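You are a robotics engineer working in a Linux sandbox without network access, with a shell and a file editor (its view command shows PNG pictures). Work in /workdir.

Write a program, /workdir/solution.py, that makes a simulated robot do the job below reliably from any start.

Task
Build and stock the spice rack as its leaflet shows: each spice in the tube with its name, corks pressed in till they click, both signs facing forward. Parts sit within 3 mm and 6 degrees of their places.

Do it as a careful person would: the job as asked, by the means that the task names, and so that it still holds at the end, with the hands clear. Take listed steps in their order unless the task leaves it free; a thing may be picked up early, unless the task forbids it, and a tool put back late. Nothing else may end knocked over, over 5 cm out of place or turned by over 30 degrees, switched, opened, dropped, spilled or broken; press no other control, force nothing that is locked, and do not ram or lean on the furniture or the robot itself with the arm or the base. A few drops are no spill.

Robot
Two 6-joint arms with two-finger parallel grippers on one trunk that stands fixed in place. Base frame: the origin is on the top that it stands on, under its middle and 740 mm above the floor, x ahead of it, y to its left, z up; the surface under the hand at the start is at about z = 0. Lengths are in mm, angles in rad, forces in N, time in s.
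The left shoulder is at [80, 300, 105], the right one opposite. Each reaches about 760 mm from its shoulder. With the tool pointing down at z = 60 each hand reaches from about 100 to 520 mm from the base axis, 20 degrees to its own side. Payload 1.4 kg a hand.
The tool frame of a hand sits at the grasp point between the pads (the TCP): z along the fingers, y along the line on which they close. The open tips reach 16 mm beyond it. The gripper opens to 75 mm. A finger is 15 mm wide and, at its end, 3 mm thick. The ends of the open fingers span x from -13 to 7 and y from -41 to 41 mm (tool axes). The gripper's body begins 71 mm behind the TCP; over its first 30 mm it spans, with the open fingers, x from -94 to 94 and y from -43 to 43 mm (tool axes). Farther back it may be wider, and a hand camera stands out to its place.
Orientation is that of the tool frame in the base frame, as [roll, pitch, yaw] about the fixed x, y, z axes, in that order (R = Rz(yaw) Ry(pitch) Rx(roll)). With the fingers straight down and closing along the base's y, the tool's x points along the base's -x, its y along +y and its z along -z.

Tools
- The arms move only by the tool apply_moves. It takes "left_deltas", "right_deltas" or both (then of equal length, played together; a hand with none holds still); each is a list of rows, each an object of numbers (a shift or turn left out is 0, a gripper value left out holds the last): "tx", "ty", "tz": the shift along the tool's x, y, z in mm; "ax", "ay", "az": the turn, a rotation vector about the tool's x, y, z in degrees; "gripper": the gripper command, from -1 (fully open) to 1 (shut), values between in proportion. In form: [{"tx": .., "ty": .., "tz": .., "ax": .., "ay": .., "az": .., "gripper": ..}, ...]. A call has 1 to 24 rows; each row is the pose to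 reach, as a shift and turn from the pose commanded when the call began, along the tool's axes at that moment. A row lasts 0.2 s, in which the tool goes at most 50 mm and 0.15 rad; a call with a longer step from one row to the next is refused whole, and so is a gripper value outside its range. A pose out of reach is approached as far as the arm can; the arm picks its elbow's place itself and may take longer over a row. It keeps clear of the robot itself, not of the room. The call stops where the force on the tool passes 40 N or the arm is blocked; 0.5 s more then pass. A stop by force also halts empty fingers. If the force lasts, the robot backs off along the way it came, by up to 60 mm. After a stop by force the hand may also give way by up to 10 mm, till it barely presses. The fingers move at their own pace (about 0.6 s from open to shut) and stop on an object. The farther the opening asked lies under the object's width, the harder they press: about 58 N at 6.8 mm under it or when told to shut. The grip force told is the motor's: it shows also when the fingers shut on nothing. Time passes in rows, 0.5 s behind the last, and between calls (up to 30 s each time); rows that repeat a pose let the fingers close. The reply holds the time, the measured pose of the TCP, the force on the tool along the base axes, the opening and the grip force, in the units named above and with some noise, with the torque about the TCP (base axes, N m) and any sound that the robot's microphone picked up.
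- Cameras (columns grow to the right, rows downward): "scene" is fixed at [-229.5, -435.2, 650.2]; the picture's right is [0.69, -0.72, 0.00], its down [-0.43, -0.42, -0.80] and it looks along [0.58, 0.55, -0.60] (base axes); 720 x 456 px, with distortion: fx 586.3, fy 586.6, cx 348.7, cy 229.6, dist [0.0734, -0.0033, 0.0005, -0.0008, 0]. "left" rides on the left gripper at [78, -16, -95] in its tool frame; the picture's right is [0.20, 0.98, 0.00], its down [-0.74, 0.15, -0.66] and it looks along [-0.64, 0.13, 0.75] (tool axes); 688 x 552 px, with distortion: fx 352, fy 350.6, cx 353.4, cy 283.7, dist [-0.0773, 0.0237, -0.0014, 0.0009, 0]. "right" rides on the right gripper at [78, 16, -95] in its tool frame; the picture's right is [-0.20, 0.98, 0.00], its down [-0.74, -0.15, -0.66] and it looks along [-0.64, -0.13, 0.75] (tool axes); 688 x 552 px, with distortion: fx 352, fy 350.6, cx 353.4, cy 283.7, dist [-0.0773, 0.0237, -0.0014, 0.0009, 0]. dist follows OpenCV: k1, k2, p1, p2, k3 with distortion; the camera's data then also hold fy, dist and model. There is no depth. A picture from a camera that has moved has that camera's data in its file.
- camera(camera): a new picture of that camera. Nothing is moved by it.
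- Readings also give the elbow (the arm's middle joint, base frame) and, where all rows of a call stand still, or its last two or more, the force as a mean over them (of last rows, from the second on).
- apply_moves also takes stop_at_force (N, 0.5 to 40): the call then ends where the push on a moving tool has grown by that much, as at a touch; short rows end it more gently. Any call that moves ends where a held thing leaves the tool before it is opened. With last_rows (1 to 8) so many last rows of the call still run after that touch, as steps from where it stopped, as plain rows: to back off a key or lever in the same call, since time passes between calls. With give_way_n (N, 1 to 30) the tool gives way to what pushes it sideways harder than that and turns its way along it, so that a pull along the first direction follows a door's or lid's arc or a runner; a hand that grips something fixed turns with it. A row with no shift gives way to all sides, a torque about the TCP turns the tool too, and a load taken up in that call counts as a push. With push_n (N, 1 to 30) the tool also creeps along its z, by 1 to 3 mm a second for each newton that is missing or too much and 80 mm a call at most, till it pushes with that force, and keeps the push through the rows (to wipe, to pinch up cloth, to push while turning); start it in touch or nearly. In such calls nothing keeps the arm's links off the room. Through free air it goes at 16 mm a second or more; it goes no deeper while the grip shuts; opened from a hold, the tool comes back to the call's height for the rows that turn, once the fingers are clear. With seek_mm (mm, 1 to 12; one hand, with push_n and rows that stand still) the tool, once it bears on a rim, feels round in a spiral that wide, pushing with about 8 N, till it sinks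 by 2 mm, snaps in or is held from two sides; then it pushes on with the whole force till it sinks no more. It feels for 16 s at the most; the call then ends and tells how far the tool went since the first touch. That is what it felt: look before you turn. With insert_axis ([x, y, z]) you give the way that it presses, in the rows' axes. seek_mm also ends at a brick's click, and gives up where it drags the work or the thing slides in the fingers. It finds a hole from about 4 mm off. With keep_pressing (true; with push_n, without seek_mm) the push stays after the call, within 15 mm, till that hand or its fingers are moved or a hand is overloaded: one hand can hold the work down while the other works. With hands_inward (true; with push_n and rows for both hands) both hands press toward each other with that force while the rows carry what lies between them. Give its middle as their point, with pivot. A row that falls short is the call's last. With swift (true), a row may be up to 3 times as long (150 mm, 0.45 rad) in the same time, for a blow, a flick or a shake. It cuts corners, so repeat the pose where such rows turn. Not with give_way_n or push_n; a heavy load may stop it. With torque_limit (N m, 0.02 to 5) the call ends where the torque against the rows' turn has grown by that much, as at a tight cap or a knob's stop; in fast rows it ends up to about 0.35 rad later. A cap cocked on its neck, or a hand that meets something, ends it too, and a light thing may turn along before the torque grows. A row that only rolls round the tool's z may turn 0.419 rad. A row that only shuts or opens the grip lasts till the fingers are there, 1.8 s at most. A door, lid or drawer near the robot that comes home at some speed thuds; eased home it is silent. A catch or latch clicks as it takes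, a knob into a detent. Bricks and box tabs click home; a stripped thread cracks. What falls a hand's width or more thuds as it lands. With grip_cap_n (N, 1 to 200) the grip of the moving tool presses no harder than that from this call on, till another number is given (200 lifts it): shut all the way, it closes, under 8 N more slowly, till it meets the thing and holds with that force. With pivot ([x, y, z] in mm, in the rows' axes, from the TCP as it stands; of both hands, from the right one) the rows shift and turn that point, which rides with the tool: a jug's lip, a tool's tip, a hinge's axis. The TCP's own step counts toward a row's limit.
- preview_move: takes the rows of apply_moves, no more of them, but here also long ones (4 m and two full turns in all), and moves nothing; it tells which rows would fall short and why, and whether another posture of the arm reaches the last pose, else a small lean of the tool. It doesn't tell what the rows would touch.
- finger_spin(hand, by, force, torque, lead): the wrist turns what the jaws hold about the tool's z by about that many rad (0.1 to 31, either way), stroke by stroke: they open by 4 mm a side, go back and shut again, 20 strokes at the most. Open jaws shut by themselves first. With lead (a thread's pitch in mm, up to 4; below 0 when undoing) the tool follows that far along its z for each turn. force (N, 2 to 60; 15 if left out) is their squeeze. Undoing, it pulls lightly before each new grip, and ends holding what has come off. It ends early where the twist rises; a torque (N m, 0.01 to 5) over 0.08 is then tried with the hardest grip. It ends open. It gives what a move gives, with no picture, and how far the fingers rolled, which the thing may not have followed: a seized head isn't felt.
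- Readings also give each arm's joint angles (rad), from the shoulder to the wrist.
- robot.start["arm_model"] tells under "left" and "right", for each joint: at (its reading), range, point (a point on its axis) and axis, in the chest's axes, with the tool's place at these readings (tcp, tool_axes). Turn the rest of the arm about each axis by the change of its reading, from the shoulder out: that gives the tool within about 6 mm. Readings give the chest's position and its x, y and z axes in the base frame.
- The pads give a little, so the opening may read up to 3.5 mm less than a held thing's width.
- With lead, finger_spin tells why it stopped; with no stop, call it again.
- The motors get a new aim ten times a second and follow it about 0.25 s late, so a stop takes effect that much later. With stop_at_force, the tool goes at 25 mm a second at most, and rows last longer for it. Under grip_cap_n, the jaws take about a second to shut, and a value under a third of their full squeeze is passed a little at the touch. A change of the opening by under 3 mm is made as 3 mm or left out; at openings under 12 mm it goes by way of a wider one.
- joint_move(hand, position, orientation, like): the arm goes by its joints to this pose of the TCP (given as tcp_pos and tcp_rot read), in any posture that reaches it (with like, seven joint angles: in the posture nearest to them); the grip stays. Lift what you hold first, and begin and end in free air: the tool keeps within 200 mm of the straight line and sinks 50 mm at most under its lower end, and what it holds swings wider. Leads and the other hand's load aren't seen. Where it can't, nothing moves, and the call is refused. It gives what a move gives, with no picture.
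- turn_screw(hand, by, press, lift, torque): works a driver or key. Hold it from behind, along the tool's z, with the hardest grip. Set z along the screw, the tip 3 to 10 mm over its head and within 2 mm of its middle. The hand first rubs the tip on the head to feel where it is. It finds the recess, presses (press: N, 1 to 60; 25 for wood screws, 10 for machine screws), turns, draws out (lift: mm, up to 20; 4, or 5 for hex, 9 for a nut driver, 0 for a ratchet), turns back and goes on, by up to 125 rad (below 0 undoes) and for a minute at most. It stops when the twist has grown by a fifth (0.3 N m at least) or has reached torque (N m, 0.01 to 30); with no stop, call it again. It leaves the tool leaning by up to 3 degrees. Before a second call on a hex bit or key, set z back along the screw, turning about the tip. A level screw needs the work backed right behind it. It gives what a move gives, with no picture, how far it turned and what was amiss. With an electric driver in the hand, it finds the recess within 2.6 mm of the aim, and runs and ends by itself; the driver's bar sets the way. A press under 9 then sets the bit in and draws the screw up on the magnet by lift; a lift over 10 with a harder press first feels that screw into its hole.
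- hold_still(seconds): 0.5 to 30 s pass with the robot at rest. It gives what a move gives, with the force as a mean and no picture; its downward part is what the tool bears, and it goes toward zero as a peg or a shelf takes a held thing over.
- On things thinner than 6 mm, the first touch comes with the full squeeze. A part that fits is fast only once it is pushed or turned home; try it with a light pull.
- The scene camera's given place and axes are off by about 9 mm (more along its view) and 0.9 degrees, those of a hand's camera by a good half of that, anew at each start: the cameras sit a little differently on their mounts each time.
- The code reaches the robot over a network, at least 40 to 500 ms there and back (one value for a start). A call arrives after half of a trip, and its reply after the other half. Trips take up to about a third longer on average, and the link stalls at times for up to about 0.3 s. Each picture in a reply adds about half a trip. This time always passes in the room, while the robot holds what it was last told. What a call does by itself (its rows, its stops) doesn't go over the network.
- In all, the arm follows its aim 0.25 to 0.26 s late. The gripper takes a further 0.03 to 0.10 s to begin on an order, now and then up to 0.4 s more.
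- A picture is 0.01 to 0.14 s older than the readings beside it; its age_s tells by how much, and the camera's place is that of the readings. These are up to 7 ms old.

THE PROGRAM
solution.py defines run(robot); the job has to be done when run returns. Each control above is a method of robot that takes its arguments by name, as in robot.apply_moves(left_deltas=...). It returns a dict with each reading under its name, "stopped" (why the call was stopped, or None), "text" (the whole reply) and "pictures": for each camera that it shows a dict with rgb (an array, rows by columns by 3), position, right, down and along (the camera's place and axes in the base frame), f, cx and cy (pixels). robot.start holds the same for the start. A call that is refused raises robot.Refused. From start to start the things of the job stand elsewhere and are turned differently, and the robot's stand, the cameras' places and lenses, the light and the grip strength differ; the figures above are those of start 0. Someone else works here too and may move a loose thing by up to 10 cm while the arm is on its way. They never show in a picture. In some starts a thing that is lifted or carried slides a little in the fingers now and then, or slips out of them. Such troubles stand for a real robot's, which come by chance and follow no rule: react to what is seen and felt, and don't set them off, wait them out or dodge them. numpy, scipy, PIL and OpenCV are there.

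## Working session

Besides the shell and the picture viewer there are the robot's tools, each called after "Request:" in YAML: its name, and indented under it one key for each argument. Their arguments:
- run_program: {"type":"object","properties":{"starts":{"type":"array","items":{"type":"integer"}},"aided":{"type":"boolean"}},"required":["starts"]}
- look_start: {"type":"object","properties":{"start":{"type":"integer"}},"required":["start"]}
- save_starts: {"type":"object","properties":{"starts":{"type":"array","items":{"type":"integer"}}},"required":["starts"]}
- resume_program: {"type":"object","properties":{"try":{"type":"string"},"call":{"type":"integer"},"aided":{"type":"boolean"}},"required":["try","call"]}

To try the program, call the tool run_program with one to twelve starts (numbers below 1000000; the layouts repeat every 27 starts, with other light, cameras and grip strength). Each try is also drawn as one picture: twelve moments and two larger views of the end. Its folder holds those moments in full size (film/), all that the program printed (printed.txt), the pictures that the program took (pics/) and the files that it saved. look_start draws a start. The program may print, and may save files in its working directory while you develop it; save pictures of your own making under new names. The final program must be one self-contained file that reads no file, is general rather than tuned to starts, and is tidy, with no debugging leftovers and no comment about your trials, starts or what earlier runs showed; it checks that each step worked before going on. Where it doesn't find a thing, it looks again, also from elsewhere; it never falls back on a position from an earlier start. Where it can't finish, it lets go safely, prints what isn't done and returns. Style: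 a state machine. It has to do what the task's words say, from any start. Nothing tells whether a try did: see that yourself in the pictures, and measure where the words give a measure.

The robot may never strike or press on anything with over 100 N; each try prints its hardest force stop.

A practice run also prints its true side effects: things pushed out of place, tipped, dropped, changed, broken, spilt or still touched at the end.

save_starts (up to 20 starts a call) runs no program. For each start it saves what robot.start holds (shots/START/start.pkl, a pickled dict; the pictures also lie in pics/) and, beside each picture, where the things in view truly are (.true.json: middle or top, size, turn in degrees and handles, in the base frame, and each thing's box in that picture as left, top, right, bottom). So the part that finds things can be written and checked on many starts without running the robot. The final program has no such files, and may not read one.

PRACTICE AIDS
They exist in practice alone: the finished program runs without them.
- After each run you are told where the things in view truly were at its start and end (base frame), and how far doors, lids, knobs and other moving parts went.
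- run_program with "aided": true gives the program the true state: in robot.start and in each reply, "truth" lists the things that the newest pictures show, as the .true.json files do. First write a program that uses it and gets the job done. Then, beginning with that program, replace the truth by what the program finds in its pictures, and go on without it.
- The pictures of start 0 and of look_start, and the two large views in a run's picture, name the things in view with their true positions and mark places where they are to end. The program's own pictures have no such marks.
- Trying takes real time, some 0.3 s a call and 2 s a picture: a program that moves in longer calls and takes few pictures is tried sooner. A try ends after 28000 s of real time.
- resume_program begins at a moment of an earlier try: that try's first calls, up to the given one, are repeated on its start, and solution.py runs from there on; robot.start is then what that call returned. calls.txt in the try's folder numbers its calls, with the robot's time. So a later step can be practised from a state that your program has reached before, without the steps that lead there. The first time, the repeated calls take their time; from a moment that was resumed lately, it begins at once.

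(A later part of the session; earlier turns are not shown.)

```bash
cd /workdir; wc -l lib/*.py; cat lib/90_job.py
```

```text
   215 lib/10_geometry.py
    68 lib/20_hand.py
   149 lib/30_shapes.py
   219 lib/40_vision.py
   195 lib/50_calibrate.py
   239 lib/60_parts.py
   193 lib/65_find.py
   193 lib/70_arm.py
   317 lib/75_bench.py
   436 lib/80_plan.py
   621 lib/90_job.py
  2845 total

# ---------------------------------------------------------------------------------------------
# The job
# ---------------------------------------------------------------------------------------------

SURVEY_POSES = {
    "left": ((85, 280, 200, 20, -90, 35), (80, 260, 200, 15, 10, 20), (45, 330, 210, 15, 80, 15), (25, 240, 200, 15, 0, 0),
             (45, 220, 240, 30, -100, 10), (10, 310, 240, 25, -110, 25), (-5, 300, 210, 15, -40, 15),
             (-5, 200, 210, 18, 20, -15), (-30, 220, 200, 15, -20, 0), (-25, 320, 210, 25, -110, 35),
             (-45, 240, 220, 25, -110, 15), (-55, 260, 200, 15, -10, 10), (-40, 340, 200, 20, 40, -15),
             (-65, 170, 240, 35, 110, 0)),
    "right": ((-5, 240, 200, 15, -90, -5), (5, 300, 210, 15, -30, 15), (10, 210, 200, 15, 20, -15), (35, 220, 200, 15, -10, 0),
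              (30, 230, 220, 30, 90, -25), (40, 330, 220, 25, 110, -35), (60, 270, 220, 35, 110, -35),
              (55, 260, 200, 15, 10, -10), (45, 340, 200, 20, -40, 15), (65, 170, 240, 35, -110, 0))}
SEARCH_RADII = (90, 160, 300, 600)
PECKS = ((0, 0), (-1, 0), (1, 0), (-2, 0), (2, 0), (0, 1), (0, -1), (-3, 0), (3, 0), (-1, 1), (1, -1), (-1, -1), (1, 1),
         (0, 2), (0, -2))
GRIP_SPREADS = ((2.5, 0.6, 1.2, 0.5, 0.7, 0.5), (5, 0.6, 5, 0.5, 7, 0.5), (12, 0.6, 12, 0.5, 20, 0.5))
SPICE_SPREADS = ((2.5, 0.6, 1.2, 0.05, 0.05, 0.05), *GRIP_SPREADS[1:])
WIGGLE = 4.0
TIPPING_PUSHES = (2.6, 3.2, 2.4, 3.8, 2.9, 2.0, 4.4, 3.4, 1.4, 2.6)
MOST_TRIES = 9
MOST_RETAKES = 3
MOST_TROUBLES = 40


class State(Enum):
    WAKE = auto()
    SURVEY = auto()
    SEARCH = auto()
    CHOOSE = auto()
    REACH = auto()
    GRASP = auto()
    TURN = auto()
    REPLAN = auto()
    CARRY = auto()
    AIM = auto()
    INSERT = auto()
    WITHDRAW = auto()
    CENTRE = auto()
    PRESS = auto()
    BALANCE = auto()
    SET_DOWN = auto()
    REGRIP = auto()
    RELEASE = auto()
    CHECK = auto()
    INSPECT = auto()
    RECOVER = auto()
    GIVE_UP = auto()
    DONE = auto()


class Job:
    """The state machine. Each state is the method of its name, which returns the next state.

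    One arm works at a time, while the other is parked. It moves part along legs; hold is the hold that it is
    making for or has, and way_back the pose to which it can draw back in a straight line. A part that is
    only put aside is to end far from the points away_from.
    """

    def __init__(self, robot):
        self.arms = [Arm(robot, hand) for hand in SIDE]
        self.bench = Bench()
        self.stage = State.WAKE
        self.part = self.wanted = self.hold = self.way_back = self.away_from = None
        self.legs = []
        self.carrying = False
        self.pecks = 0
        self.tries = Counter()
        self.retakes = Counter()
        self.searches = Counter()

    def run(self):
        state, troubles = State.WAKE, 0
        while state is not State.DONE:
            try:
                state = getattr(self, state.name.lower())()
            except Exception as trouble:
                print(f"{state.name}: {trouble}")
                troubles += 1 if self.stage is State.CHOOSE else MOST_TROUBLES / 4
                state = State.RECOVER if troubles < MOST_TROUBLES else State.GIVE_UP

    # Getting about

    def load(self):
        return apply(inv(self.hold.grip.tool), self.part.shape.cloud) if self.carrying else None

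    def way_to(self, q):
        arm, bench = self.arm, self.bench
        return route(arm, q, bench.obstacles(), self.load()) or route(arm, q, bench.things(), self.load())

    def travel(self, q, way=None):
        arm = self.arm
        way = way or self.way_to(q)
        if way is None:
            arm.shunned.append(q)
            raise Trouble(f"the {arm.hand} arm has no free way")
        self.way_back = None
        if not arm.anchored:
            arm.anchor()
        arm.follow(way)
        if np.abs(arm.q - q).max() > 6 * DEG:
            arm.barred.append(q)
            arm.anchor()
            raise Trouble(f"the {arm.hand} arm fell short")

    def use(self, arm):
        if arm is not self.arm:
            self.travel(parking(self.arm.hand))
            self.arm = arm

    def look_over(self, points, weights, count):
        """New pictures from wherever the points can be seen best."""
        arms = [self.arm] if self.carrying else self.arms
        chosen = choose_lookouts(arms, points, weights, self.bench.obstacles(), count, self.load())
        pictures = []
        for arm, q in sorted(chosen, key=lambda option: option[0] is not self.arm):
            self.use(arm)
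            if way := self.way_to(q):
                self.travel(q, way)
                pictures.append(arm.picture())
        return pictures

    def look_at(self, parts, count):
        points = np.vstack([apply(part.T, part.shape.edges[::8, :3]) for part in parts])
        return self.look_over(points, np.ones(len(points)), count)

    # Finding out where things are

    def wake(self):
        """Lifts the hands off the table, and finds how their cameras sit."""
        for arm in self.arms:
            if arm.T[2, 3] < 200:
                arm.rise()
            arm.anchor()
            for swing in (25, 0, 45):
                arm.follow([inverse(arm.hand, polar_pose(arm.hand, swing * SIDE[arm.hand], 250, 300, 65))])
                if arm.find_camera() > 0.6:
                    break
            arm.follow([parking(arm.hand)])
        self.stage = State.SURVEY
        return State.SURVEY

    def survey(self):
        pictures = []
        for arm in self.arms:
            for numbers in SURVEY_POSES[arm.hand]:
                arm.follow([inverse(arm.hand, polar_pose(arm.hand, *numbers))])
                pictures.append(arm.picture())
            arm.follow([parking(arm.hand)])
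        self.bench = Bench()
        self.bench.learn(pictures)
        self.stage = State.CHOOSE
        return State.CHOOSE

    def search(self):
        """Looks for a part, first near where it was last known to be, and each time farther afield."""
        bench, part, self.wanted = self.bench, self.wanted, None
        rounds, turn_in_round = divmod(self.searches[part], len(SEARCH_RADII))
        radius = SEARCH_RADII[turn_in_round]
        self.searches[part] += 1
        if part.last_place is None:
            weights = bench.unseen * np.exp(-(norm(TABLE_POINTS - bench.centre()) / 350) ** 2)
        else:
            weights = np.exp(-(norm((TABLE_POINTS - part.last_place)[:, :2]) / radius) ** 2)
            weights *= bench.unseen + 0.1 if turn_in_round > 1 else 1
        pictures = self.look_over(TABLE_POINTS, weights, 6)
        bench.look_for(part, pictures, radius, rounds > 0)
        print(f"{part.name}: {'not found' if part.T is None else 'found'}")
        if part.put_in and (part.kind.drop and turn_in_round if part.T is None else bench.is_seated(part)):
            part.fitted, part.T = True, bench.seat(part)
        return State.REPLAN if self.carrying else State.CHOOSE

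    # Deciding what to do next

    def choose(self):
        bench = self.bench
        if bench.base.T is not None and bench.base.T[0, 1] > (0.9 if self.tries[bench.base] < 6 else 0):
            bench.base.fitted = True
        waiting = [part for part in bench.parts if not part.fitted]
        if not waiting:
            return State.INSPECT
        due = [part for part in waiting if part.step == waiting[0].step]
        for part in waiting:
            if part.T is None and self.searches[part] < len(SEARCH_RADII) * (4 if part in due else 1):
                self.wanted = part
                return State.SEARCH
        due = [part for part in due if part.T is not None and self.tries[part] < MOST_TRIES]
        for part in sorted(due, key=lambda part: self.tries[part]):
            if self.begin(part):
                return State.REACH
        for part in due:
            self.tries[part] += 1
            if (other := self.blocker(part)) and self.begin(other, bench.ends(part)):
                return State.REACH
        for part in due:
            if part.shape.round and self.tries[part] > 2:
                bench.miss(part)
            elif part is not bench.base:
                part.lose()
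        return State.CHOOSE if due else State.GIVE_UP

    def begin(self, part, away_from=None):
        """Plans a part's trip. Returns whether there is one."""
        self.part, self.away_from, self.legs = part, away_from, self.plan(part, away_from)
        self.tries[part] += bool(self.legs)
        return bool(self.legs)

    def plan(self, part, away_from=None, without=()):
        """The legs that take a part to its seat, or else to the table away from some points; or None."""
        bench = self.bench
        for things in (bench.obstacles(part, *without), bench.things(part, *without)):
            for _ in range(25):
                start = InHand(self.hold) if self.carrying else bench.site(part, part.T, things)
                if part is bench.base:
                    legs = plan_turn(self.arms, part, start, things)
                elif away_from is None:
                    legs = plan_trip(self.arms, part, start, bench.seat_site(part, things), things)
                else:
                    legs = plan_aside(self.arms, part, start, things, away_from)
                if legs is None:
                    break
                if all(hold.allowed(hold.arm is self.arm) for leg in legs for hold in (leg.pick, leg.place) if hold.cost):
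                    return legs
        return None

    def blocker(self, part):
        """A loose part that keeps this one from being taken or from being put in; or None."""
        loose = [other for other in self.bench.parts[1:]
                 if other is not part and other.T is not None and other.kind.rests and not other.fitted]
        loose.sort(key=lambda other: other.shape.distance(apply(inv(other.T), self.bench.ends(part))).min())
        return next((other for n, other in enumerate(loose[:5]) if self.plan(part, without=loose[:n + 1])), None)

    def replan(self):
        """Plans the rest of the trip for the part as it is held now."""
        self.tries[self.part] += 1 / 3
        if self.tries[self.part] > MOST_TRIES:
            return State.GIVE_UP
        self.legs = self.plan(self.part, self.away_from) or self.legs
        self.legs[0].place.grip = self.hold.grip
        return State.CARRY

    def off_plan(self):
        """Whether the part has slid in the fingers, or its place has moved, by more than the plan allows for."""
        planned = self.legs[0].place
        slip = untwist(inv(planned.grip.tool) @ self.hold.grip.tool)
        return norm(slip[:3]) > 6 or norm(slip[3:]) > 4 * DEG or norm((planned.T - self.hold.T)[:2, 3]) > 10

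    # Picking a part up

    def reach(self):
        """Brings the open hand near the part, and looks whether it is still there."""
        hold = self.hold = self.legs[0].pick
        self.use(hold.arm)
        self.arm.open_to(hold.grip.opening)
        self.travel(self.arm.angles(hold.outside()))
        self.aim_at_part((2.5, 5, 12))
        return State.GRASP

    def aim_at_part(self, reaches):
        """Moves the aim to where the part is.

        If it has been missed there before and found again, the fingers decide; but a standing cork always shows well.
        """
        bench, part, hold = self.bench, self.part, self.hold
        T = bench.spot(self.arm.picture(), part, hold.T, reaches)
        if T is not None:
            moved = farthest_shift(part.shape, T, hold.T)
            part.T = hold.T = T
            if moved > 10:
                raise Trouble(f"the {part.name} has been moved")
        elif not bench.misses_at(hold.T) or part.shape is CORK and stands_upright(hold.T):
            bench.miss(part)
            raise Trouble(f"the {part.name} isn't where it was")

    def grasp(self):
        """Puts the fingers round the part, and has a last look from there."""
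        arm, hold = self.arm, self.hold
        self.way_back = hold.outside()
        arm.slide(hold.outside())
        self.part.handled = True
        arm.slide(shifted(hold.tool(), 3 * unit(hold.back)))
        arm.settle(hold.tool(), tolerance=1.0)
        self.aim_at_part((1.5, 4))
        arm.settle(hold.tool(), tolerance=1.0)
        return self.take()

    def take(self):
        """Shuts the fingers on the part and, unless it is the base, lifts it out."""
        arm, hold, part = self.arm, self.hold, self.part
        arm.shut(part.kind.squeeze)
        if not hold.grip.fits(arm.gap):
            self.bench.miss(part)
            raise Trouble(f"the fingers missed the {part.name}")
        hold.grip = hold.grip.as_taken(inv(hold.T) @ arm.T)
        self.searches[part] = 0
        if self.legs[0].way:
            return State.TURN
        part.T = part.last_pose = None
        self.carrying, self.way_back = True, hold.tool(hold.rise)
        arm.slide(hold.tool(hold.rise), 0.15)
        self.look_at_grip()
        return State.CARRY

    def turn(self):
        """Slides the base round on the table, bearing down on it a little. It gives too little hold to be carried."""
        arm, hold, leg = self.arm, self.hold, self.legs[0]
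        try:
            arm.follow([arm.angles(shifted(T, (hold.T[2, 3] - 1.5) * Z) @ hold.grip.tool) for T in leg.way[1:]], 0.25)
            arm.ease(arm.T, 8, 0.3)
        finally:
            self.part.T, hold.back = hold.part_pose(), leg.place.back
            hold.T, self.way_back = self.part.T, shifted(arm.T, hold.back)
            self.bench.fix_rack()
        return State.RELEASE

    def look_at_grip(self):
        """Makes sure that the part is in the hand, and finds how it sits there. Returns the picture.

        The uneven outline of a spice doesn't tell a slight lean, which would make it skip when it lands.
        """
        arm, hold, part = self.arm, self.hold, self.part
        if not hold.grip.holds(arm.gap):
            raise Trouble(f"the {part.name} has left the fingers")
        picture = arm.picture()
        spreads = SPICE_SPREADS if part.kind.drop else GRIP_SPREADS
        T, fit = locate_widely(picture, part.shape, hold.part_pose(), spreads, self.bench.things(), arm.T, (4, 2),
                               part.kind.certainty)
        if fit.support > 0.3:
            hold.grip = replace(hold.grip, tool=inv(T) @ arm.T)
        return picture

    # Putting it in its place

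    def carry(self):
        self.hold = replace(self.legs[0].place, grip=self.hold.grip)
        if self.off_plan():
            return State.REPLAN
        self.travel(self.arm.angles(self.hold.tool(self.hold.rise)))
        self.pecks, self.arm.heard, self.part.put_in = 0, "", False
        return State.AIM if len(self.legs) == 1 and self.away_from is None else State.SET_DOWN

    def aim_at_seat(self):
        """Looks at the held part and at the rack together, and moves the aim to where the seat is.

        A spice is let go so high that the fingertips stay out of its tube.
        """
        bench, hold, part = self.bench, self.hold, self.part
        picture = self.look_at_grip()
        load = Thing(part.name, part.shape, hold.part_pose())
        if not bench.locate_rack(picture, hold.T[:3, 3], [load]) and not self.searches[bench.base]:
            self.wanted, bench.base.last_place = bench.base, bench.base.middle()
            raise Trouble("the rack isn't where it was")
        seat = min(part.kind.alike(bench.seat(part)), key=lambda T: norm(T[:3, :3] - hold.T[:3, :3]).sum())
        hold.T = shifted(seat, part.kind.drop * Z)
        if part.host.shape is TUBE:
            hold.T = shifted(hold.T, bench.tube_sway(picture, part.host, [load]))
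        if part.kind.drop:
            tips = apply(hold.T @ hold.grip.tool, FINGER_PIECES[0])[:, 2].min()
            hold.T = shifted(hold.T, max(0.0, apply(part.host.T, (TUBE.height + 4) * Z)[2] - tips) * Z)

    def aim(self):
        """Hovers the part over its seat. A sign is canted, so that one corner has to find the slot first."""
        arm, hold, kind = self.arm, self.hold, self.part.kind
        self.way_back = hold.tool(hold.rise)
        if self.pecks >= len(PECKS):
            arm.shunned.append(arm.angles(hold.tool()))
            raise Trouble(f"the {self.part.name} doesn't go in")
        hold.cant = hold.best_cant(kind.cant)
        for _ in range(2):
            self.aim_at_seat()
            if self.off_plan():
                self.bench.fix_rack()
                return State.REPLAN
            hold.nudge = self.peck()
            arm.settle(hold.tool(kind.entry - kind.drop + abs(hold.cant) * kind.shape.solids[0].half[0] + 3), hold.foot())
        return State.INSERT

    def peck(self):
        """How far beside the seat to aim, after meeting its rim: across a slot, else mostly along the line of sight."""
        hold, kind, (first, second) = self.hold, self.part.kind, PECKS[self.pecks]
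        if hold.cant:
            return np.array([kind.sweep * (second / 2 - np.sign(hold.cant)), 0.9 * first - 0.6, 0])
        ahead = unit((hold.T[:3, 3] - self.arm.calibration.camera(self.arm.q)[:3, 3]) * [1, 1, 0])
        return ((kind.recession + 1.3 * first) * ahead + 1.3 * second * np.cross(Z, ahead)) @ hold.T[:3, :3]

    def sink(self, height, step=10):
        """Lowers the held part, never more than a step beyond where it has got to. Returns whether it got nearly that low."""
        while True:
            aim = max(height, self.hold.height() - step)
            self.arm.ease(self.hold.tool(aim), 16)
            if self.hold.height() > aim + 4.5 or aim == height:
                return self.hold.height() < height + 5

    def insert(self):
        hold, kind = self.hold, self.part.kind
        rim = kind.entry - kind.drop
        if hold.cant:
            self.sink(rim - 1)
            hold.nudge[0] = math.copysign(0.8 * kind.sweep, hold.cant)
            self.arm.ease(hold.tool(rim - 1))
            hold.nudge[0], hold.cant = 0.6 * hold.nudge[0], 0.0
        if self.sink(rim - 6) and hold.height() < rim - 2.5:
            self.sink(0 if kind.drop else -2)
        if hold.height() < kind.doubt + 1 or self.clicked() or kind.shape is HEADER:
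            return State.CENTRE if kind.drop else State.PRESS
        return State.WITHDRAW

    def withdraw(self):
        self.pecks += 1
        self.arm.slide(self.hold.tool(self.hold.rise), 0.1)
        return State.AIM

    def centre(self):
        """Holds a spice over the middle of its tube, for it stays where it lands. Its outline was clearer above the tube."""
        hold, before = self.hold, self.hold.grip
        self.aim_at_seat()
        if hold.height() > self.part.kind.doubt:
            return State.WITHDRAW
        if norm((before.tool - hold.grip.tool)[:3, 3]) < 2.5:
            hold.grip = before
        self.arm.settle(hold.tool(), hold.foot(), attempts=10)
        self.part.put_in = True
        return State.RELEASE

    def clicked(self):
        return "snap" in self.arm.heard or "click" in self.arm.heard

    def press(self):
        """Pushes the part home, a cork till it clicks, and takes the load off again."""
        arm, hold, part = self.arm, self.hold, self.part
        for force in part.kind.pushes * (3 if part.shape is CORK else 1):
            if not self.clicked():
                with contextlib.suppress(Stopped):
                    arm.ease(arm.T, 10, 0.6, -force * Z, hold.foot())
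        arm.ease(arm.T, 8, 0.6)
        if not self.clicked():
            self.aim_at_seat()
            if not (self.caught() if part.shape is HEADER else hold.height() < part.kind.doubt):
                return State.WITHDRAW
        part.put_in = True
        return State.BALANCE if part.shape is HEADER else State.RELEASE

    def caught(self):
        """Whether the foot of the tall sign is in its slot, so that it doesn't follow the hand forward and back.

        Its height doesn't tell, for it can slide in the fingers all but unseen.
        """
        arm, hold = self.arm, self.hold
        down, across, feet = arm.T, hold.T[:3, 1], []
        for side in (-1, 1):
            arm.ease(shifted(down, 5 * Z + side * WIGGLE * across), 8, 0.6)
            self.look_at_grip()
            feet.append(hold.part_pose()[:3, 3] @ across)
        arm.ease(down, 8, 0.6)
        return feet[1] - feet[0] < WIGGLE

    def balance(self):
        """Leaves the tall sign resting on the back wall of its slot, all but upright, and looks whether it stays so."""
        arm, hold, part = self.arm, self.hold, self.part
        hold.nudge = apply(inv(hold.T), hold.part_pose()[:3, 3]) * [1, 0, 1]
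        standing = hold.T @ pose(None, hold.nudge)
        hold.nudge[1] = 2.0
        for attempt, push in enumerate(2 * TIPPING_PUSHES):
            if attempt:
                arm.shut(part.kind.squeeze)
            self.tip_back(standing, push)
            picture = arm.picture()
            self.bench.locate_rack(picture, hold.T[:3, 3], [Thing(part.name, HEADER, standing)])
            seat = self.bench.seat(part)
            T, fit = self.bench.locate_sign(picture, part, seat)
            if fit.support > 0.5 and 0.2 < apply(inv(seat) @ T, HEADER.middle)[1] < np.interp(attempt, (2, 16), (2.0, 2.9)):
                break
        return State.RELEASE

    def tip_back(self, standing, push):
        """Leans the sign forward to lever its foot to the back wall, lets go, and has one finger push it past the upright."""
        arm, hold = self.arm, self.hold
        arm.ease(standing @ pose(rot_x(3 * DEG), (0, 2, 0.5)) @ hold.grip.as_taken(inv(standing) @ arm.T).tool, 10, 0.6)
        arm.open_to(hold.grip.width + 2 * RELEASE_PLAY)
        for backward, rows in ((RELEASE_PLAY - 4, 6), (RELEASE_PLAY + push, 16), (hold.nudge[1], 8)):
            arm.ease(standing @ pose(None, backward * Y) @ hold.grip.tool, rows, 0.3)

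    def set_down(self):
        """Puts the part on the table, feeling for it."""
        arm, hold = self.arm, self.hold
        self.way_back = hold.tool(hold.rise)
        self.look_at_grip()
        if self.off_plan():
            return State.REPLAN
        arm.settle(hold.tool(12), hold.foot(), 1.0)
        self.sink(-15, 6)
        arm.ease(arm.T, 8, 0.6)
        height = hold.height()
        if height > 7:
            arm.shunned.append(arm.angles(hold.tool()))
            raise Trouble(f"something is under the {self.part.name}")
        if self.legs[1:] and not self.part.kind.rests:
            return State.REGRIP
        for other in (hold, *(leg.pick for leg in self.legs[1:2])):
            other.T = shifted(other.T, height * Z)
        return State.RELEASE

    def regrip(self):
        """Takes another hold of a sign that stands on the table, between loosened fingers."""
        arm, new = self.arm, self.legs[1].pick
        way = regrip_way(self.hold, new, self.bench.things())
        if way is None:
            raise Trouble(f"the fingers can't get round the {self.part.name}")
        self.hold, self.legs = new, self.legs[1:]
        arm.open_to(LOOSE_GAP)
        arm.follow(way, 0.2)
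        arm.settle(new.tool(), tolerance=1.0)
        self.part.T = new.T
        return self.take()

    def release(self):
        arm, hold, part = self.arm, self.hold, self.part
        arm.open_to(min(OPEN, hold.grip.width + 2 * RELEASE_PLAY))
        self.carrying, part.T, self.way_back = False, hold.T, hold.outside()
        part.fitted = part.put_in
        arm.slide(hold.outside(), 0.15)
        self.legs = self.legs[1:]
        return State.REACH if self.legs else State.CHECK

    # Checking the work

    def check(self):
        """Looks whether the part is in its seat: from where the hand is, and if in doubt from elsewhere."""
        bench, part = self.bench, self.part
        for arm in self.arms:
            arm.shunned.clear()
        self.searches[bench.base] = 0
        if part is bench.base and not bench.locate_rack(self.arm.picture(), part.middle()):
            part.lose()
            return State.CHOOSE
        bench.fix_rack()
        if not part.fitted:
            return State.CHOOSE
        doubtful = self.verify([part], [self.arm.picture()])
        print(f"{part.name}: {'not seen in place' if doubtful else 'in place'}")
        return State.CHOOSE

    def verify(self, parts, pictures):
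        """Takes back a part that a closer look doesn't show in its place either. Returns those that stay in doubt.

        What is under the corks has been checked before, and stays where it is.
        """
        bench, doubtful = self.bench, []
        verdicts = bench.judge(parts, pictures)
        corked = any(cork.fitted for cork in bench.step(6))
        for part in parts:
            buried = corked and part.step < 6
            if part in verdicts and verdicts[part].miss <= part.kind.play or buried and part not in verdicts:
                continue
            verdict = bench.judge([part], pictures + self.look_at([part], 2)).get(part)
            if verdict is None or verdict.miss <= part.kind.play:
                continue
            if not buried and self.retakes[part] < MOST_RETAKES:
                self.retakes[part] += 1
                part.fitted, part.T = False, bench.base.T @ verdict.on_base
                if verdict.miss == math.inf:
                    part.lose()
                raise Trouble(f"the {part.name} isn't in its place")
            doubtful.append(part.name)
        return doubtful

    def inspect(self):
        """Looks the finished rack over, and takes the hand away."""
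        parts = self.bench.parts
        doubtful = self.verify(parts[1:], self.look_at(parts, 3))
        self.travel(parking(self.arm.hand))
        print("The spice rack is built and stocked." + (f" Not seen in place: {', '.join(doubtful)}." if doubtful else ""))
        return State.DONE

    # When things go wrong

    def recover(self):
        """Notes whether the hand still has its part, and lets it get clear."""
        arm, part = self.arm, self.part
        if not arm.anchored:
            arm.anchor()
        if self.carrying:
            arm.shut(part.kind.squeeze)
            if not self.hold.grip.holds(arm.gap):
                self.carrying, part.T, part.last_place = False, None, self.hold.part_pose()[:3, 3]
                self.way_back = None if self.way_back is None else shifted(arm.T, self.hold.back)
        if self.way_back is not None:
            way_back, self.way_back = self.way_back, None
            if not self.carrying:
                arm.open_to(self.hold.grip.opening)
            arm.slide(way_back, 0.15)
        return State.SEARCH if self.wanted else State.REPLAN if self.carrying else self.stage

    def put_away(self):
        self.away_from, self.legs = (), self.plan(self.part, ())
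        if self.legs and self.carry() is State.SET_DOWN and self.set_down() is State.RELEASE:
            self.release()

    def let_go(self):
        """Lowers the held part till it touches something, and opens the fingers."""
        if self.carrying:
            self.hold = Hold(self.arm, self.hold.grip, self.hold.part_pose(), 1.0)
            with contextlib.suppress(Trouble):
                self.sink(-300, 8)
            self.arm.open_to(min(OPEN, self.hold.grip.width + 2 * RELEASE_PLAY))
            self.carrying = False
            self.arm.slide(self.arm.T @ pose(None, -40 * Z))

    def give_up(self):
        steps = (self.put_away, self.let_go) if self.carrying else ()
        for step in (*steps, lambda: self.travel(parking(self.arm.hand))):
                step()
        print("Not done: " + (", ".join(part.name for part in self.bench.parts if not part.fitted) or "the last look"))
        return State.DONE


def run(robot):
    Job(robot).run()
```

```bash
cd /workdir; cat lib/75_bench.py; cat lib/65_find.py
```

```text
# ---------------------------------------------------------------------------------------------
# The bench and what is on it
# ---------------------------------------------------------------------------------------------

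TABLE_LOW, TABLE_HIGH = (-20, -480), (680, 800)
TABLE_POINTS = grid(*(np.arange(a + 15, b, 25) for a, b in zip(TABLE_LOW, TABLE_HIGH)), [15])
LABEL = grid(np.arange(-18, 19, 6), [-46.5], [6, 8, 14, 16])
HALF_TURN = pose(rot_z(math.pi))
SIGN_SPREAD = np.array([1, 0.4, 0.7, 0.5 * DEG, 0.4 * DEG, 0.4 * DEG])
SIGN_LEANS = np.linspace(-4.5, 4.5, 11) * DEG
RACK_SPREADS = ((2.5, 2.5, 1.5, 0.15, 0.15, 0.4), (7, 7, 2, 0.15, 0.15, 2))


def assembly(placed):
    """One shape out of several, each given with its place."""
    solids = [Solid(s.centre + at, s.half, s.round) for shape, at in placed for s in shape.solids]
    return Shape(solids, [shape.edges + np.r_[at, 0, 0, 0] for shape, at in placed])


def level_spreads(shape, T, reaches):
    """The spreads for a thing that rests on the level, within about each of the reaches of a pose."""
    turning = 0 if shape.round and stands_upright(T) else 1 / shape.radius / DEG
    return [(reach, reach, min(reach, 2.5), 0.15, 0.15, reach * turning) for reach in reaches]


def farthest_shift(shape, A, B):
    return norm(apply(A, shape.cloud) - apply(B, shape.cloud)).max()


@dataclass
class Verdict:
    miss: float
    on_base: np.ndarray


class Bench:
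    """What is known about the things on the table. The pose of a thing that hasn't been found is None.

    An arm sees the rack a little differently from each posture. The poses of the rack's parts follow the
    latest look, while rack is the level pose of the base that every look starts from.
    """

    def __init__(self):
        self.parts = kit()
        self.base, self.rail = self.step(1) + self.step(3)
        self.stands = stands()
        self.scenery = list(fixtures())
        self.clutter = []
        self.rack = None
        self.unseen = np.ones(len(TABLE_POINTS))
        self.empty_places = []

    def step(self, number):
        return [part for part in self.parts if part.step == number]

    def things(self, *but):
        return [thing for thing in (*self.parts, *self.stands, *self.scenery) if thing.T is not None and thing not in but]

    def obstacles(self, *but):
        """The things, and what is better kept clear of as well: clutter, a lost part's last pose, the tall sign's sway."""
        parts = [part for part in self.parts if part not in but]
        ghosts = [Thing(part.name, part.shape, part.last_pose) for part in parts if part.T is None and part.last_pose is not None]
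        halos = [Thing(part.name, HEADER_HALO, part.T) for part in parts if part.T is not None and part.shape is HEADER]
        return self.things(*but) + self.clutter + ghosts + halos

    def seat(self, part):
        return self.base.T @ part.seat

    def is_seated(self, part):
        return norm((part.T - self.seat(part))[:3, 3]) < 3

    def ends(self, part):
        """Where a part is, and where it has to go."""
        return np.array([part.middle(), apply(self.rack @ part.seat, part.shape.middle)])

    def centre(self):
        """The middle of the work."""
        return np.mean([300 * X] + [part.middle() for part in self.parts if part.T is not None], 0)

    def remoteness(self, sighting):
        """How much a sighting loses by being far from the work, among things that belong to other jobs."""
        return np.interp(norm(sighting.middle - self.centre()), (480, 680), (0, 0.2))

    def over_seat(self, part, point):
        return bool(part.host and part.host.fitted) and point is not None and norm((point - self.seat(part)[:3, 3])[:2]) < 20

    def frame(self):
        """The wooden parts of the rack, as far as it is built."""
        return [part for part in self.parts if part is self.base or part.fitted and part.step <= 3]

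    def outline(self, holder, landmarks=()):
        """The shape by which the rack or a stand is known."""
        if holder is self.base:
            return assembly([(part.shape, part.seat[:3, 3]) for part in (*self.frame(), *landmarks)])
        flat = [(part.shape, at) for step, places in holder.places.items() for part, at in zip(self.step(step), places)
                if not (part.fitted or part.shape.round)]
        return assembly([(holder.shape, ORIGIN), *flat])

    def contents(self, holder):
        """The parts that are in the rack or in a stand."""
        if holder is self.base:
            return [part for part in self.parts[1:] if part.fitted]
        return [part for part in self.parts if part.T is not None and holder.holds(part.T)]

    def move(self, holder, T):
        """Takes it that the rack or a stand is at a pose, with all that is in it."""
        for part in self.contents(holder):
            part.T = T @ (part.seat if part.fitted else inv(holder.T) @ part.T)
        holder.T = T

    def fix_rack(self):
        """Lets later looks start from where the rack was seen last."""
        T = self.base.T
        self.rack = pose(rot_z(math.atan2(T[1, 0], T[0, 0])), T[:3, 3] * [1, 1, 0])
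        self.move(self.base, self.rack)

    # Finding things anywhere

    def learn(self, pictures):
        """Calibrates the arms from pictures of the whole table, and finds what stands on it."""
        bundle = Bundle(pictures)
        bundle.solve((30, 20, 10, 6, 3, 2, 1, 0.7))
        bundle.mark_table()
        bundle.solve((3, 1.5, 0.7))
        overview = Overview(pictures, TABLE_LOW, TABLE_HIGH)
        self.find_holders(overview, 0.3)
        self.find(self.rail, overview, 0.3)
        flat = [thing for thing in (self.base, self.rail, *self.stands) if thing.T is not None]
        bundle.solve((3, 3, 2, 2, 1.5, 1, 1, 0.7, 0.7, 0.7), flat)
        overview = Overview(pictures, TABLE_LOW, TABLE_HIGH)
        self.find_holders(overview)
        for step in (7.5, 2, 7, 5):
            self.find(self.step(step)[0], overview)
        self.scenery += find_leaflets(bundle.points[bundle.sure()], self.things())
        for step in (3, 4, 6):
            self.find(self.step(step)[0], overview)
        self.map_clutter(overview)
        self.note_seen(pictures)

    def look_for(self, part, pictures, radius, keen):
        """Looks for a part within a radius of where it was. A keen look asks less of a likeness."""
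        overview = Overview(pictures, TABLE_LOW, TABLE_HIGH)
        self.note_seen(pictures)
        self.find_holders(overview, 0.3 if keen else 0.4)
        if part.last_place is not None and part is not self.base:
            low, high = (part.last_place[:2] + side * (radius + 60 + part.shape.radius) for side in (-1, 1))
            overview = Overview(pictures, np.maximum(low, TABLE_LOW), np.minimum(high, TABLE_HIGH))
        if part is not self.base:
            self.find(part, overview, 0.35 if keen else 0.45)

    def note_seen(self, pictures):
        for picture in pictures:
            self.unseen *= 1 - 0.5 * view_worth(picture, TABLE_POINTS, self.obstacles())
        for thing in self.things():
            self.unseen[thing.shape.distance(apply(inv(thing.T), TABLE_POINTS)) < 10] = 0

    def find_holders(self, overview, least=0.4):
        """Finds the rack and the stands. One that has been seen before can't have gone far."""
        for holder in (self.base, *self.stands):
            shape, others = self.outline(holder), self.things(holder, *self.contents(holder))
            needed = least
            if holder.T is not None:
                there = examine(overview.pictures, shape, holder.T, others)
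                if there.support > 0.5:
                    self.move(holder, there.T)
                if there.support > 0.65 or not there.in_view:
                    continue
                needed = max(least, there.support + 0.1)
            found = overview.matches(from_above(shape, STANDING), 2 if holder is self.base else 1, 3, others)
            seen = [(score, examine(overview.pictures, shape, T, others, rise=1.5)) for score, T in found
                    if holder.T is None or norm(T[:3, 3] - holder.T[:3, 3]) < 200]
            seen = [(score * sighting.support, sighting.T) for score, sighting in seen if sighting.support > needed]
            if seen:
                T = max(seen, key=lambda pair: pair[0])[1]
                self.move(holder, self.turned_right(T, overview.pictures) if holder is self.base else T)
        if self.base.T is not None:
            self.fix_rack()

    def turned_right(self, T, pictures):
        """Of the two like poses of the base, the one that has the labels in front. The middle label is blue."""
        if self.base.fitted or self.base.handled:
            return max(T, T @ HALF_TURN, key=lambda T: T[:3, 0] @ self.rack[:3, 0])
        near = min(T, T @ HALF_TURN, key=lambda T: apply(T, LABEL)[:, 0].mean())
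        blue = [tint_at(pictures, BASE, near, self.things(self.base), LABEL + x * X)[1] for x in (0, SOCKET_X[0])]
        return near if blue[0] - blue[1] > 0.35 else near @ HALF_TURN

    def find(self, part, overview, least=0.45):
        """Looks for a part, and for the lost ones of its step: in the stands, in its seat, then on the table."""
        lost = [other for other in self.step(part.step) if other.T is None]
        kinds, others = list(dict.fromkeys(other.kind for other in lost)), self.things()

        def likely(kind, places, *reaches):
            seen = (examine(overview.pictures, kind.shape, T, others, *reaches) for T in places)
            seen = (replace(s, support=s.support + max(other.expects(s) for other in lost) - self.remoteness(s)) for s in seen)
            return [s for s in seen if s.support > least and self.misses_at(s.T) < 2]

        places = [stand.T @ pose(None, at) for stand in self.stands if stand.T is not None
                  for at in stand.places.get(part.step, ())]
        places = [T for T in places if all(norm((T - other.T)[:3, 3]) > 10 for other in others)]
        seen = [s for kind in kinds for s in likely(kind, places, 1.5)]
        if part in lost and (part.put_in or self.over_seat(part, part.last_place)) and not part.kind.drop:
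            seen += [s for s in likely(part.kind, [self.seat(part)], 1.5, 4) if s.support > (0.55 if part.put_in else 0.63)]
        for kind in kinds if len(distinct(seen)) < len(lost) or part.kind is TUBE_KIND else ():
            for rest in kind.rests if part.handled or least < 0.4 else kind.rests[:1]:
                turns = 999 if kind.shape.round and stands_upright(rest) else 2 if kind.reversible or kind.turns == 2 else 1
                seen += likely(kind, [T @ rest for _, T in overview.matches(from_above(kind.shape, rest), turns, 12, others)])
        self.assign(lost, distinct(seen)[:len(lost)])

    def miss(self, part):
        """Notes that a part isn't where it was taken to be."""
        self.empty_places.append(part.T[:3, 3])
        part.lose()

    def misses_at(self, T):
        return sum(norm(T[:3, 3] - place) < 15 for place in self.empty_places)

    def assign(self, parts, sightings):
        """Gives each sighting to the part whose tint it has."""
        choices = itertools.permutations(parts, len(sightings))
        best = min(choices, key=lambda chosen: sum(norm(part.tint - seen.tint) ** 2 for part, seen in zip(chosen, sightings)))
        for part, seen in zip(best, sightings):
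            part.T = seen.T

    def map_clutter(self, overview):
        heights = np.maximum(overview.heights(), 18 * overview.coloured())
        for thing in self.things():
            level = heights if thing.name == "leaflet" else np.minimum(heights, thing.middle()[2])
            margin = 45 if thing.name == "arm foot" else 20
            heights[thing.shape.distance(apply(inv(thing.T), np.dstack([overview.xy, level]))) < margin] = 0
        patches, _ = ndimage.label(heights)
        heights[np.bincount(patches.ravel())[patches] < 45] = 0
        self.clutter = [Thing("clutter", Clutter(overview.low, heights), np.eye(4))]

    # Looking closely

    def spot(self, picture, part, T, reaches):
        """The pose of a part that should be within about the reaches of T, or None if it isn't."""
        for holder in (self.base, *self.stands) if part.kind.cant else ():
            if holder.holds(T):
                return self.spot_sign(picture, part, holder, apply(inv(holder.T), T[:3, 3]))
        found, fit = locate_widely(picture, part.shape, T, level_spreads(part.shape, T, reaches), self.things(part),
                                   pose(None, apply(T, part.shape.middle)))
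        if fit.count < 25:
            return T
        return found if fit.support > part.kind.likeness and abs(found[2, 3] - T[2, 3]) < 10 else None

    def spot_sign(self, picture, sign, holder, foot):
        """A sign shows too little of itself from the side, so it is found by the block that it stands in."""
        if not self.locate_holder(picture, holder, apply(holder.T, foot), RACK_SPREADS[:1]):
            return None
        upright = holder.T @ pose(None, foot)
        found, fit = self.locate_sign(picture, sign, upright)
        return found if fit.count >= 25 and fit.support > 0.45 else upright

    def locate_sign(self, picture, sign, T):
        """Fits a sign that stands in a slot at that pose, but for its lean."""
        others = self.things(sign)
        fits = (locate([picture], sign.shape, T @ pose(rot_x(lean)), SIGN_SPREAD, others, (3,)) for lean in SIGN_LEANS)
        return max(fits, key=lambda found: found[1].support * min(found[1].count, 50))

    def locate_holder(self, picture, holder, near, spreads, others=(), landmarks=()):
        """Fits the rack or a stand, most closely around a point. Returns False if the picture shows that it is gone.

        The farther a fit lies from where the thing was, the better it has to be.
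        """
        own = self.frame() if holder is self.base else [holder, *(part for part in self.contents(holder) if not part.shape.round)]
        others = [*self.things(*own, *landmarks), *others]
        T, fit = locate_widely(picture, self.outline(holder, landmarks), holder.T, spreads, others, pose(None, near))
        shift = norm((apply(T @ inv(holder.T), near) - near)[:2])
        there = fit.support > np.interp(shift, (3, 7), (0.4 if holder is self.base else 0.58, 0.6))
        if there:
            self.move(holder, T)
        return there or fit.count < 60

    def locate_rack(self, picture, near, others=()):
        """Fits the rack. Once it is stocked, its corks serve as landmarks where little of its frame is in view."""
        self.move(self.base, self.rack)
        corks = self.step(6)
        shown = visible_edges(picture, self.outline(self.base), self.rack, [*self.things(*self.frame()), *others])
        landmarks = corks if len(shown) < 100 and all(cork.fitted for cork in corks) else ()
        return self.locate_holder(picture, self.base, near, RACK_SPREADS, others, landmarks)

    def tube_sway(self, picture, tube, others):
        """How far the mouth of a tube in the rack is off its place."""
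        spread = np.array([0.5, 0.5, 0.2, 0.8 * DEG, 0.8 * DEG, 0])
        T, fit = locate([picture], TUBE, tube.T, spread, [*self.things(tube), *others], (4, 2))
        return (apply(T, TUBE.height * Z) - apply(tube.T, TUBE.height * Z)) * [1, 1, 0] * (fit.support > 0.3)

    def judge(self, parts, pictures):
        """For each fitted part that the pictures show: how far it is off its seat at best, and its pose on the base."""
        verdicts = {}
        for picture in pictures:
            self.locate_rack(picture, np.mean([part.middle() for part in parts], 0))
            for part in parts:
                loose = bool(part.kind.drop)
                spread = (3, 3, 1.5, 3, 3, 0) if loose else (1, 1, 2.5, 2.5, 1.5, 0)
                T, fit = (self.locate_sign(picture, part, part.T) if part.kind.cant
                          else locate_widely(picture, part.shape, part.T, [spread], self.things(part), part.T))
                miss = 0.0 if loose else norm(apply(T, part.shape.middle - part.kind.slouch * Y) - part.middle())
                there = fit.support > (0.25 if loose else 0.52 if part.kind.cant else 0.47)
                if fit.count >= (15 if loose else 35):
                    verdict = Verdict(miss if there else math.inf, inv(self.base.T) @ T)
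                    verdicts[part] = min(verdict, verdicts.get(part, verdict), key=lambda verdict: verdict.miss)
        return verdicts

    def site(self, part, T, things, rise=None):
        """The site of a part at a pose. The fingers may come close to the tube that it goes into."""
        if self.over_seat(part, T[:3, 3]) and part.host.shape is TUBE:
            things = [thing for thing in things if thing is not part.host]
        return Site(part, T, things, rise)

    def seat_site(self, part, things):
        """Where a part has to go."""
        kind = part.kind
        return self.site(part, shifted(self.seat(part), kind.drop * Z), things, kind.entry - kind.drop + HOVER)

# ---------------------------------------------------------------------------------------------
# Finding things
# ---------------------------------------------------------------------------------------------

CELL = 2.5


class Overview:
    """What a set of pictures shows of a patch of the table, in level layers."""

    def __init__(self, pictures, low, high):
        self.pictures = pictures
        self.low = np.array(low, float)
        self.xy = np.stack(np.meshgrid(*(np.arange(a, b, CELL) for a, b in zip(low, high))), -1).astype(np.float32)
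        self.layers = {}

    def views(self, z):
        """Each picture laid on the level at that height, with a weight for each cell."""
        points = self.points(z)
        for picture in self.pictures:
            uv = picture.project(points).astype(np.float32)
            weight = picture.shows(uv) * np.clip(2.5 - norm(points - picture.T[:3, 3]) / 300, 0, 1)
            if weight.any():
                soft = cv2.GaussianBlur(picture.rgb, (0, 0), 1.1).astype(np.float32)
                yield cv2.remap(soft, uv, None, cv2.INTER_LINEAR), cv2.erode(weight.astype(np.float32), None)

    def edges(self, z):
        """For each orientation, how well the pictures agree on an edge at that height, in hundredths."""
        if z not in self.layers:
            total, count = np.zeros((ORIENTATIONS, *self.xy.shape[:2]), np.float32), 0.5
            for image, weight in self.views(z):
                total += edge_maps(image, 0.05) * weight
                count = count + weight
            self.layers[z] = np.rint([e - cv2.GaussianBlur(e, (0, 0), 3) for e in 100 * total / count]).astype(np.int8)
        return self.layers[z]

    def points(self, z):
        return np.dstack([self.xy, np.full(self.xy.shape[:2], z, np.float32)])

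    def likeness(self, z):
        """How alike the pictures' patterns are at that height."""
        total = squares = weights = pairs = 0
        for image, weight in self.views(z):
            pattern = cv2.log(image + 20)
            pattern -= cv2.GaussianBlur(pattern, (0, 0), 2)
            power = cv2.transform(pattern * pattern, np.ones((1, 3)))
            gain = weight / np.sqrt(cv2.GaussianBlur(power, (0, 0), 2) + 0.04 ** 2)
            total, squares = total + pattern * gain[..., None], squares + power * gain ** 2
            weights, pairs = weights + weight, pairs + 2 * weights * weight
        return cv2.GaussianBlur(((total ** 2).sum(2) - squares) / (pairs + 6), (0, 0), 1.5)

    def heights(self):
        """The height of whatever stands on the table, where it is clear; elsewhere zero."""
        levels = np.arange(0, 151, 6, dtype=np.uint8)
        likeness = np.array([self.likeness(z) for z in levels])
        height = levels[likeness.argmax(0)]
        even = cv2.absdiff(height, cv2.medianBlur(height, 5)) <= 6
        patches, _ = ndimage.label(even & (height > 6) & (likeness.max(0) > np.maximum(0.27, likeness[0] + 0.1)))
        return height * ((patches > 0) & (np.bincount(patches.ravel())[patches] >= 30))

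    def coloured(self):
        """Where most pictures show something that is more strongly coloured than the table."""
        views = [(np.ptp(np.log(image + 20), axis=2), weight > 0) for image, weight in self.views(0)]
        usual = np.median(np.concatenate([depth[seen] for depth, seen in views]))
        return sum(((depth > usual + 0.25) - 0.6) * seen for depth, seen in views) > 0

    def matches(self, edges, turns, count, known):
        """The best places for level edge samples that known things leave free, as scores and poses on the table."""
        edges = edges[np.abs(edges[:, 5]) < 0.4]
        edges = edges[::len(edges) // 150 + 1]
        reach = norm(edges[:, :2]).max()
        pad = int(reach / CELL) + 2
        heights = 3 * np.rint(edges[:, 2] / 3)
        layers = {z: np.pad(self.edges(z), ((0, 0), (pad, pad), (pad, pad))) for z in set(heights)}
        h, w = self.xy.shape[:2]
        best, best_angle = np.zeros((h, w), np.int16), np.zeros((h, w))
        for angle in np.arange(0, 2 * math.pi / turns, 1.4 * CELL / reach):
            cells = np.rint(edges[:, :3] @ rot_z(angle).T / CELL).astype(int) + pad
            ks = np.rint((np.arctan2(edges[:, 4], edges[:, 3]) + angle) * ORIENTATIONS / math.pi).astype(int) % ORIENTATIONS
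            score = np.zeros_like(best)
            for (i, j, _), k, z in zip(cells, ks, heights):
                score += layers[z][k, j:j + h, i:i + w]
            best_angle[score > best] = angle
            best = np.maximum(best, score)
        peaks = np.argwhere((best == ndimage.maximum_filter(best, 9)) & (best > 0))
        for thing in known:
            peaks = peaks[thing.shape.distance(apply(inv(thing.T), self.points(5)[tuple(peaks.T)])) > 7]
        peaks = peaks[np.argsort(-best[tuple(peaks.T)])[:count]]
        return [(int(best[j, i]), pose(rot_z(best_angle[j, i]), (*self.xy[j, i], 0))) for j, i in peaks]


def best_views(pictures, shape, T, others, count=6):
    """The pictures of one hand that show most of a thing, and from nearest."""
    points = apply(T, shape.cloud[::len(shape.cloud) // 30 + 1])
    near = [p for p in pictures if p.shows(p.project(points)).any()]
    worth = {p: in_sight(p, points, others).mean() ** 2 / norm(p.T[:3, 3] - points.mean(0)) for p in near}
    good = sorted((p for p in near if worth[p] > 0.2 * max(worth.values())), key=worth.get, reverse=True)
    return max(([p for p in good if p.hand == hand][:count] for hand in SIDE), key=lambda ps: sum(map(worth.get, ps[:3])))


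def tint_at(pictures, shape, T, others, points=None):
    """The median colour of a thing's skin, as the logarithms of green and of blue over red."""
    points = shape.skin if points is None else points
    colours = [np.ones((1, 3))]
    for p in pictures:
        near_side = apply(T, points[~shape.blocks(apply(inv(T), p.T[:3, 3]), points, -0.05)])
        colours.append(sample(p.smooth(), p.project(near_side[in_sight(p, near_side, others)])))
    colour = np.log(np.vstack(colours) + 8)
    return np.median(colour[:, 1:] - colour[:, :1], 0)


@dataclass
class Sighting:
    T: np.ndarray
    middle: np.ndarray
    support: float
    in_view: bool
    tint: np.ndarray


def distinct(sightings):
    """The best sighting of each thing, the clearest first."""
    best = sorted(sightings, key=lambda seen: -seen.support)
    return [seen for n, seen in enumerate(best) if all(norm(seen.middle - other.middle) > 25 for other in best[:n])]


def stands_upright(T):
    return abs(T[2, 2]) > 0.99


def examine(pictures, shape, T, others, reach=3.0, rise=0.7):
    """Fits a thing that rests within about reach of a pose, and about rise of its height."""
    views = best_views(pictures, shape, T, others)
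    level = pose(None, apply(T, shape.middle))
    turning = 0 if shape.round and stands_upright(T) else reach / shape.radius
    T, fit = locate(views, shape, T, np.array([reach, reach, rise, 0, 0, turning]), others, (6, 3), level)
    support = fit.support * min(1.0, fit.count / 60)
    return Sighting(T, apply(T, shape.middle), support, fit.count >= 60, tint_at(views, shape, T, others))


def from_above(shape, rest):
    """The edge samples of a thing at rest, as seen from high over it."""
    edges = shape.outline(apply(inv(rest), 1e4 * Z + X))
    return np.c_[apply(rest, edges[:, :3]), edges[:, 3:] @ rest[:3, :3].T]


def find_leaflets(points, known):
    """The leaflets that lean back behind the work, as slabs through the features of their print."""
    points = points[(points[:, 2] > 25) & (norm(points[:, :2]) < 1100)]
    for thing in known:
        points = points[thing.shape.distance(apply(inv(thing.T), points)) > 15]
    slabs = []
    while (plane := best_plane(points, unit([-1, 0, 0.6]), 17 * DEG, 1.5)) is not None:
        off = np.abs(points @ plane[:3] - plane[3])
        on, points = points[off < 2.5], points[off > 4]
        side = unit(np.cross(Z, plane[:3]))
        frame = pose(np.c_[side, -plane[:3], np.cross(plane[:3], side)], X * plane[3] / plane[0])
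        on = apply(inv(frame), on)
        on = on[np.argsort(on[:, 0])]
        for run in np.split(on, np.flatnonzero(np.diff(on[:, 0]) > 90) + 1):
            if len(run) >= 15 and np.ptp(run[:, 2]) > 60:
                slab = box(np.ptp(run[:, 0]) + 90, 12, 0, max(run[:, 2].max() + 50, 330), run[[0, -1], 0].mean(), 5)
                slabs.append(Thing("leaflet", Shape([slab]), frame))
    return slabs


class Clutter:
    """Whatever else stands on the table, as a field of distances. It serves in place of a shape.

    Thin tops don't show in the heights, so the room over anything counts as tight.
    """
    STEP = 2 * CELL

    def __init__(self, low, heights):
        heights = ndimage.maximum_filter(heights, 3)[::2, ::2].T
        self.low = np.r_[low, 0]
        levels = np.arange(0, 221, self.STEP)
        free = (heights[:, :, None] == 0) | (heights[:, :, None] + 3 < levels)
        free[0, 0, 0] = False
        beside = ndimage.distance_transform_edt(free[:, :, 0])[:, :, None] * self.STEP
        over = np.hypot(np.maximum(beside - 15, 0), np.maximum(levels - 140, 0))
        self.field = np.minimum(ndimage.distance_transform_edt(free) * self.STEP, 10 + over).astype(np.float32)
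        self.middle = self.low + self.STEP * np.array(free.shape) / 2
        self.radius = norm(self.middle - self.low)

    def distance(self, points):
        cells = np.clip((points - self.low) / self.STEP + 0.5, 0, np.array(self.field.shape) - 1).astype(int)
        return self.field[tuple(np.moveaxis(cells, -1, 0))]

    def hides(self, eye, points):
        return np.any([self.distance(points + share * (eye - points)) == 0 for share in np.linspace(0.08, 0.7, 12)], 0)
```

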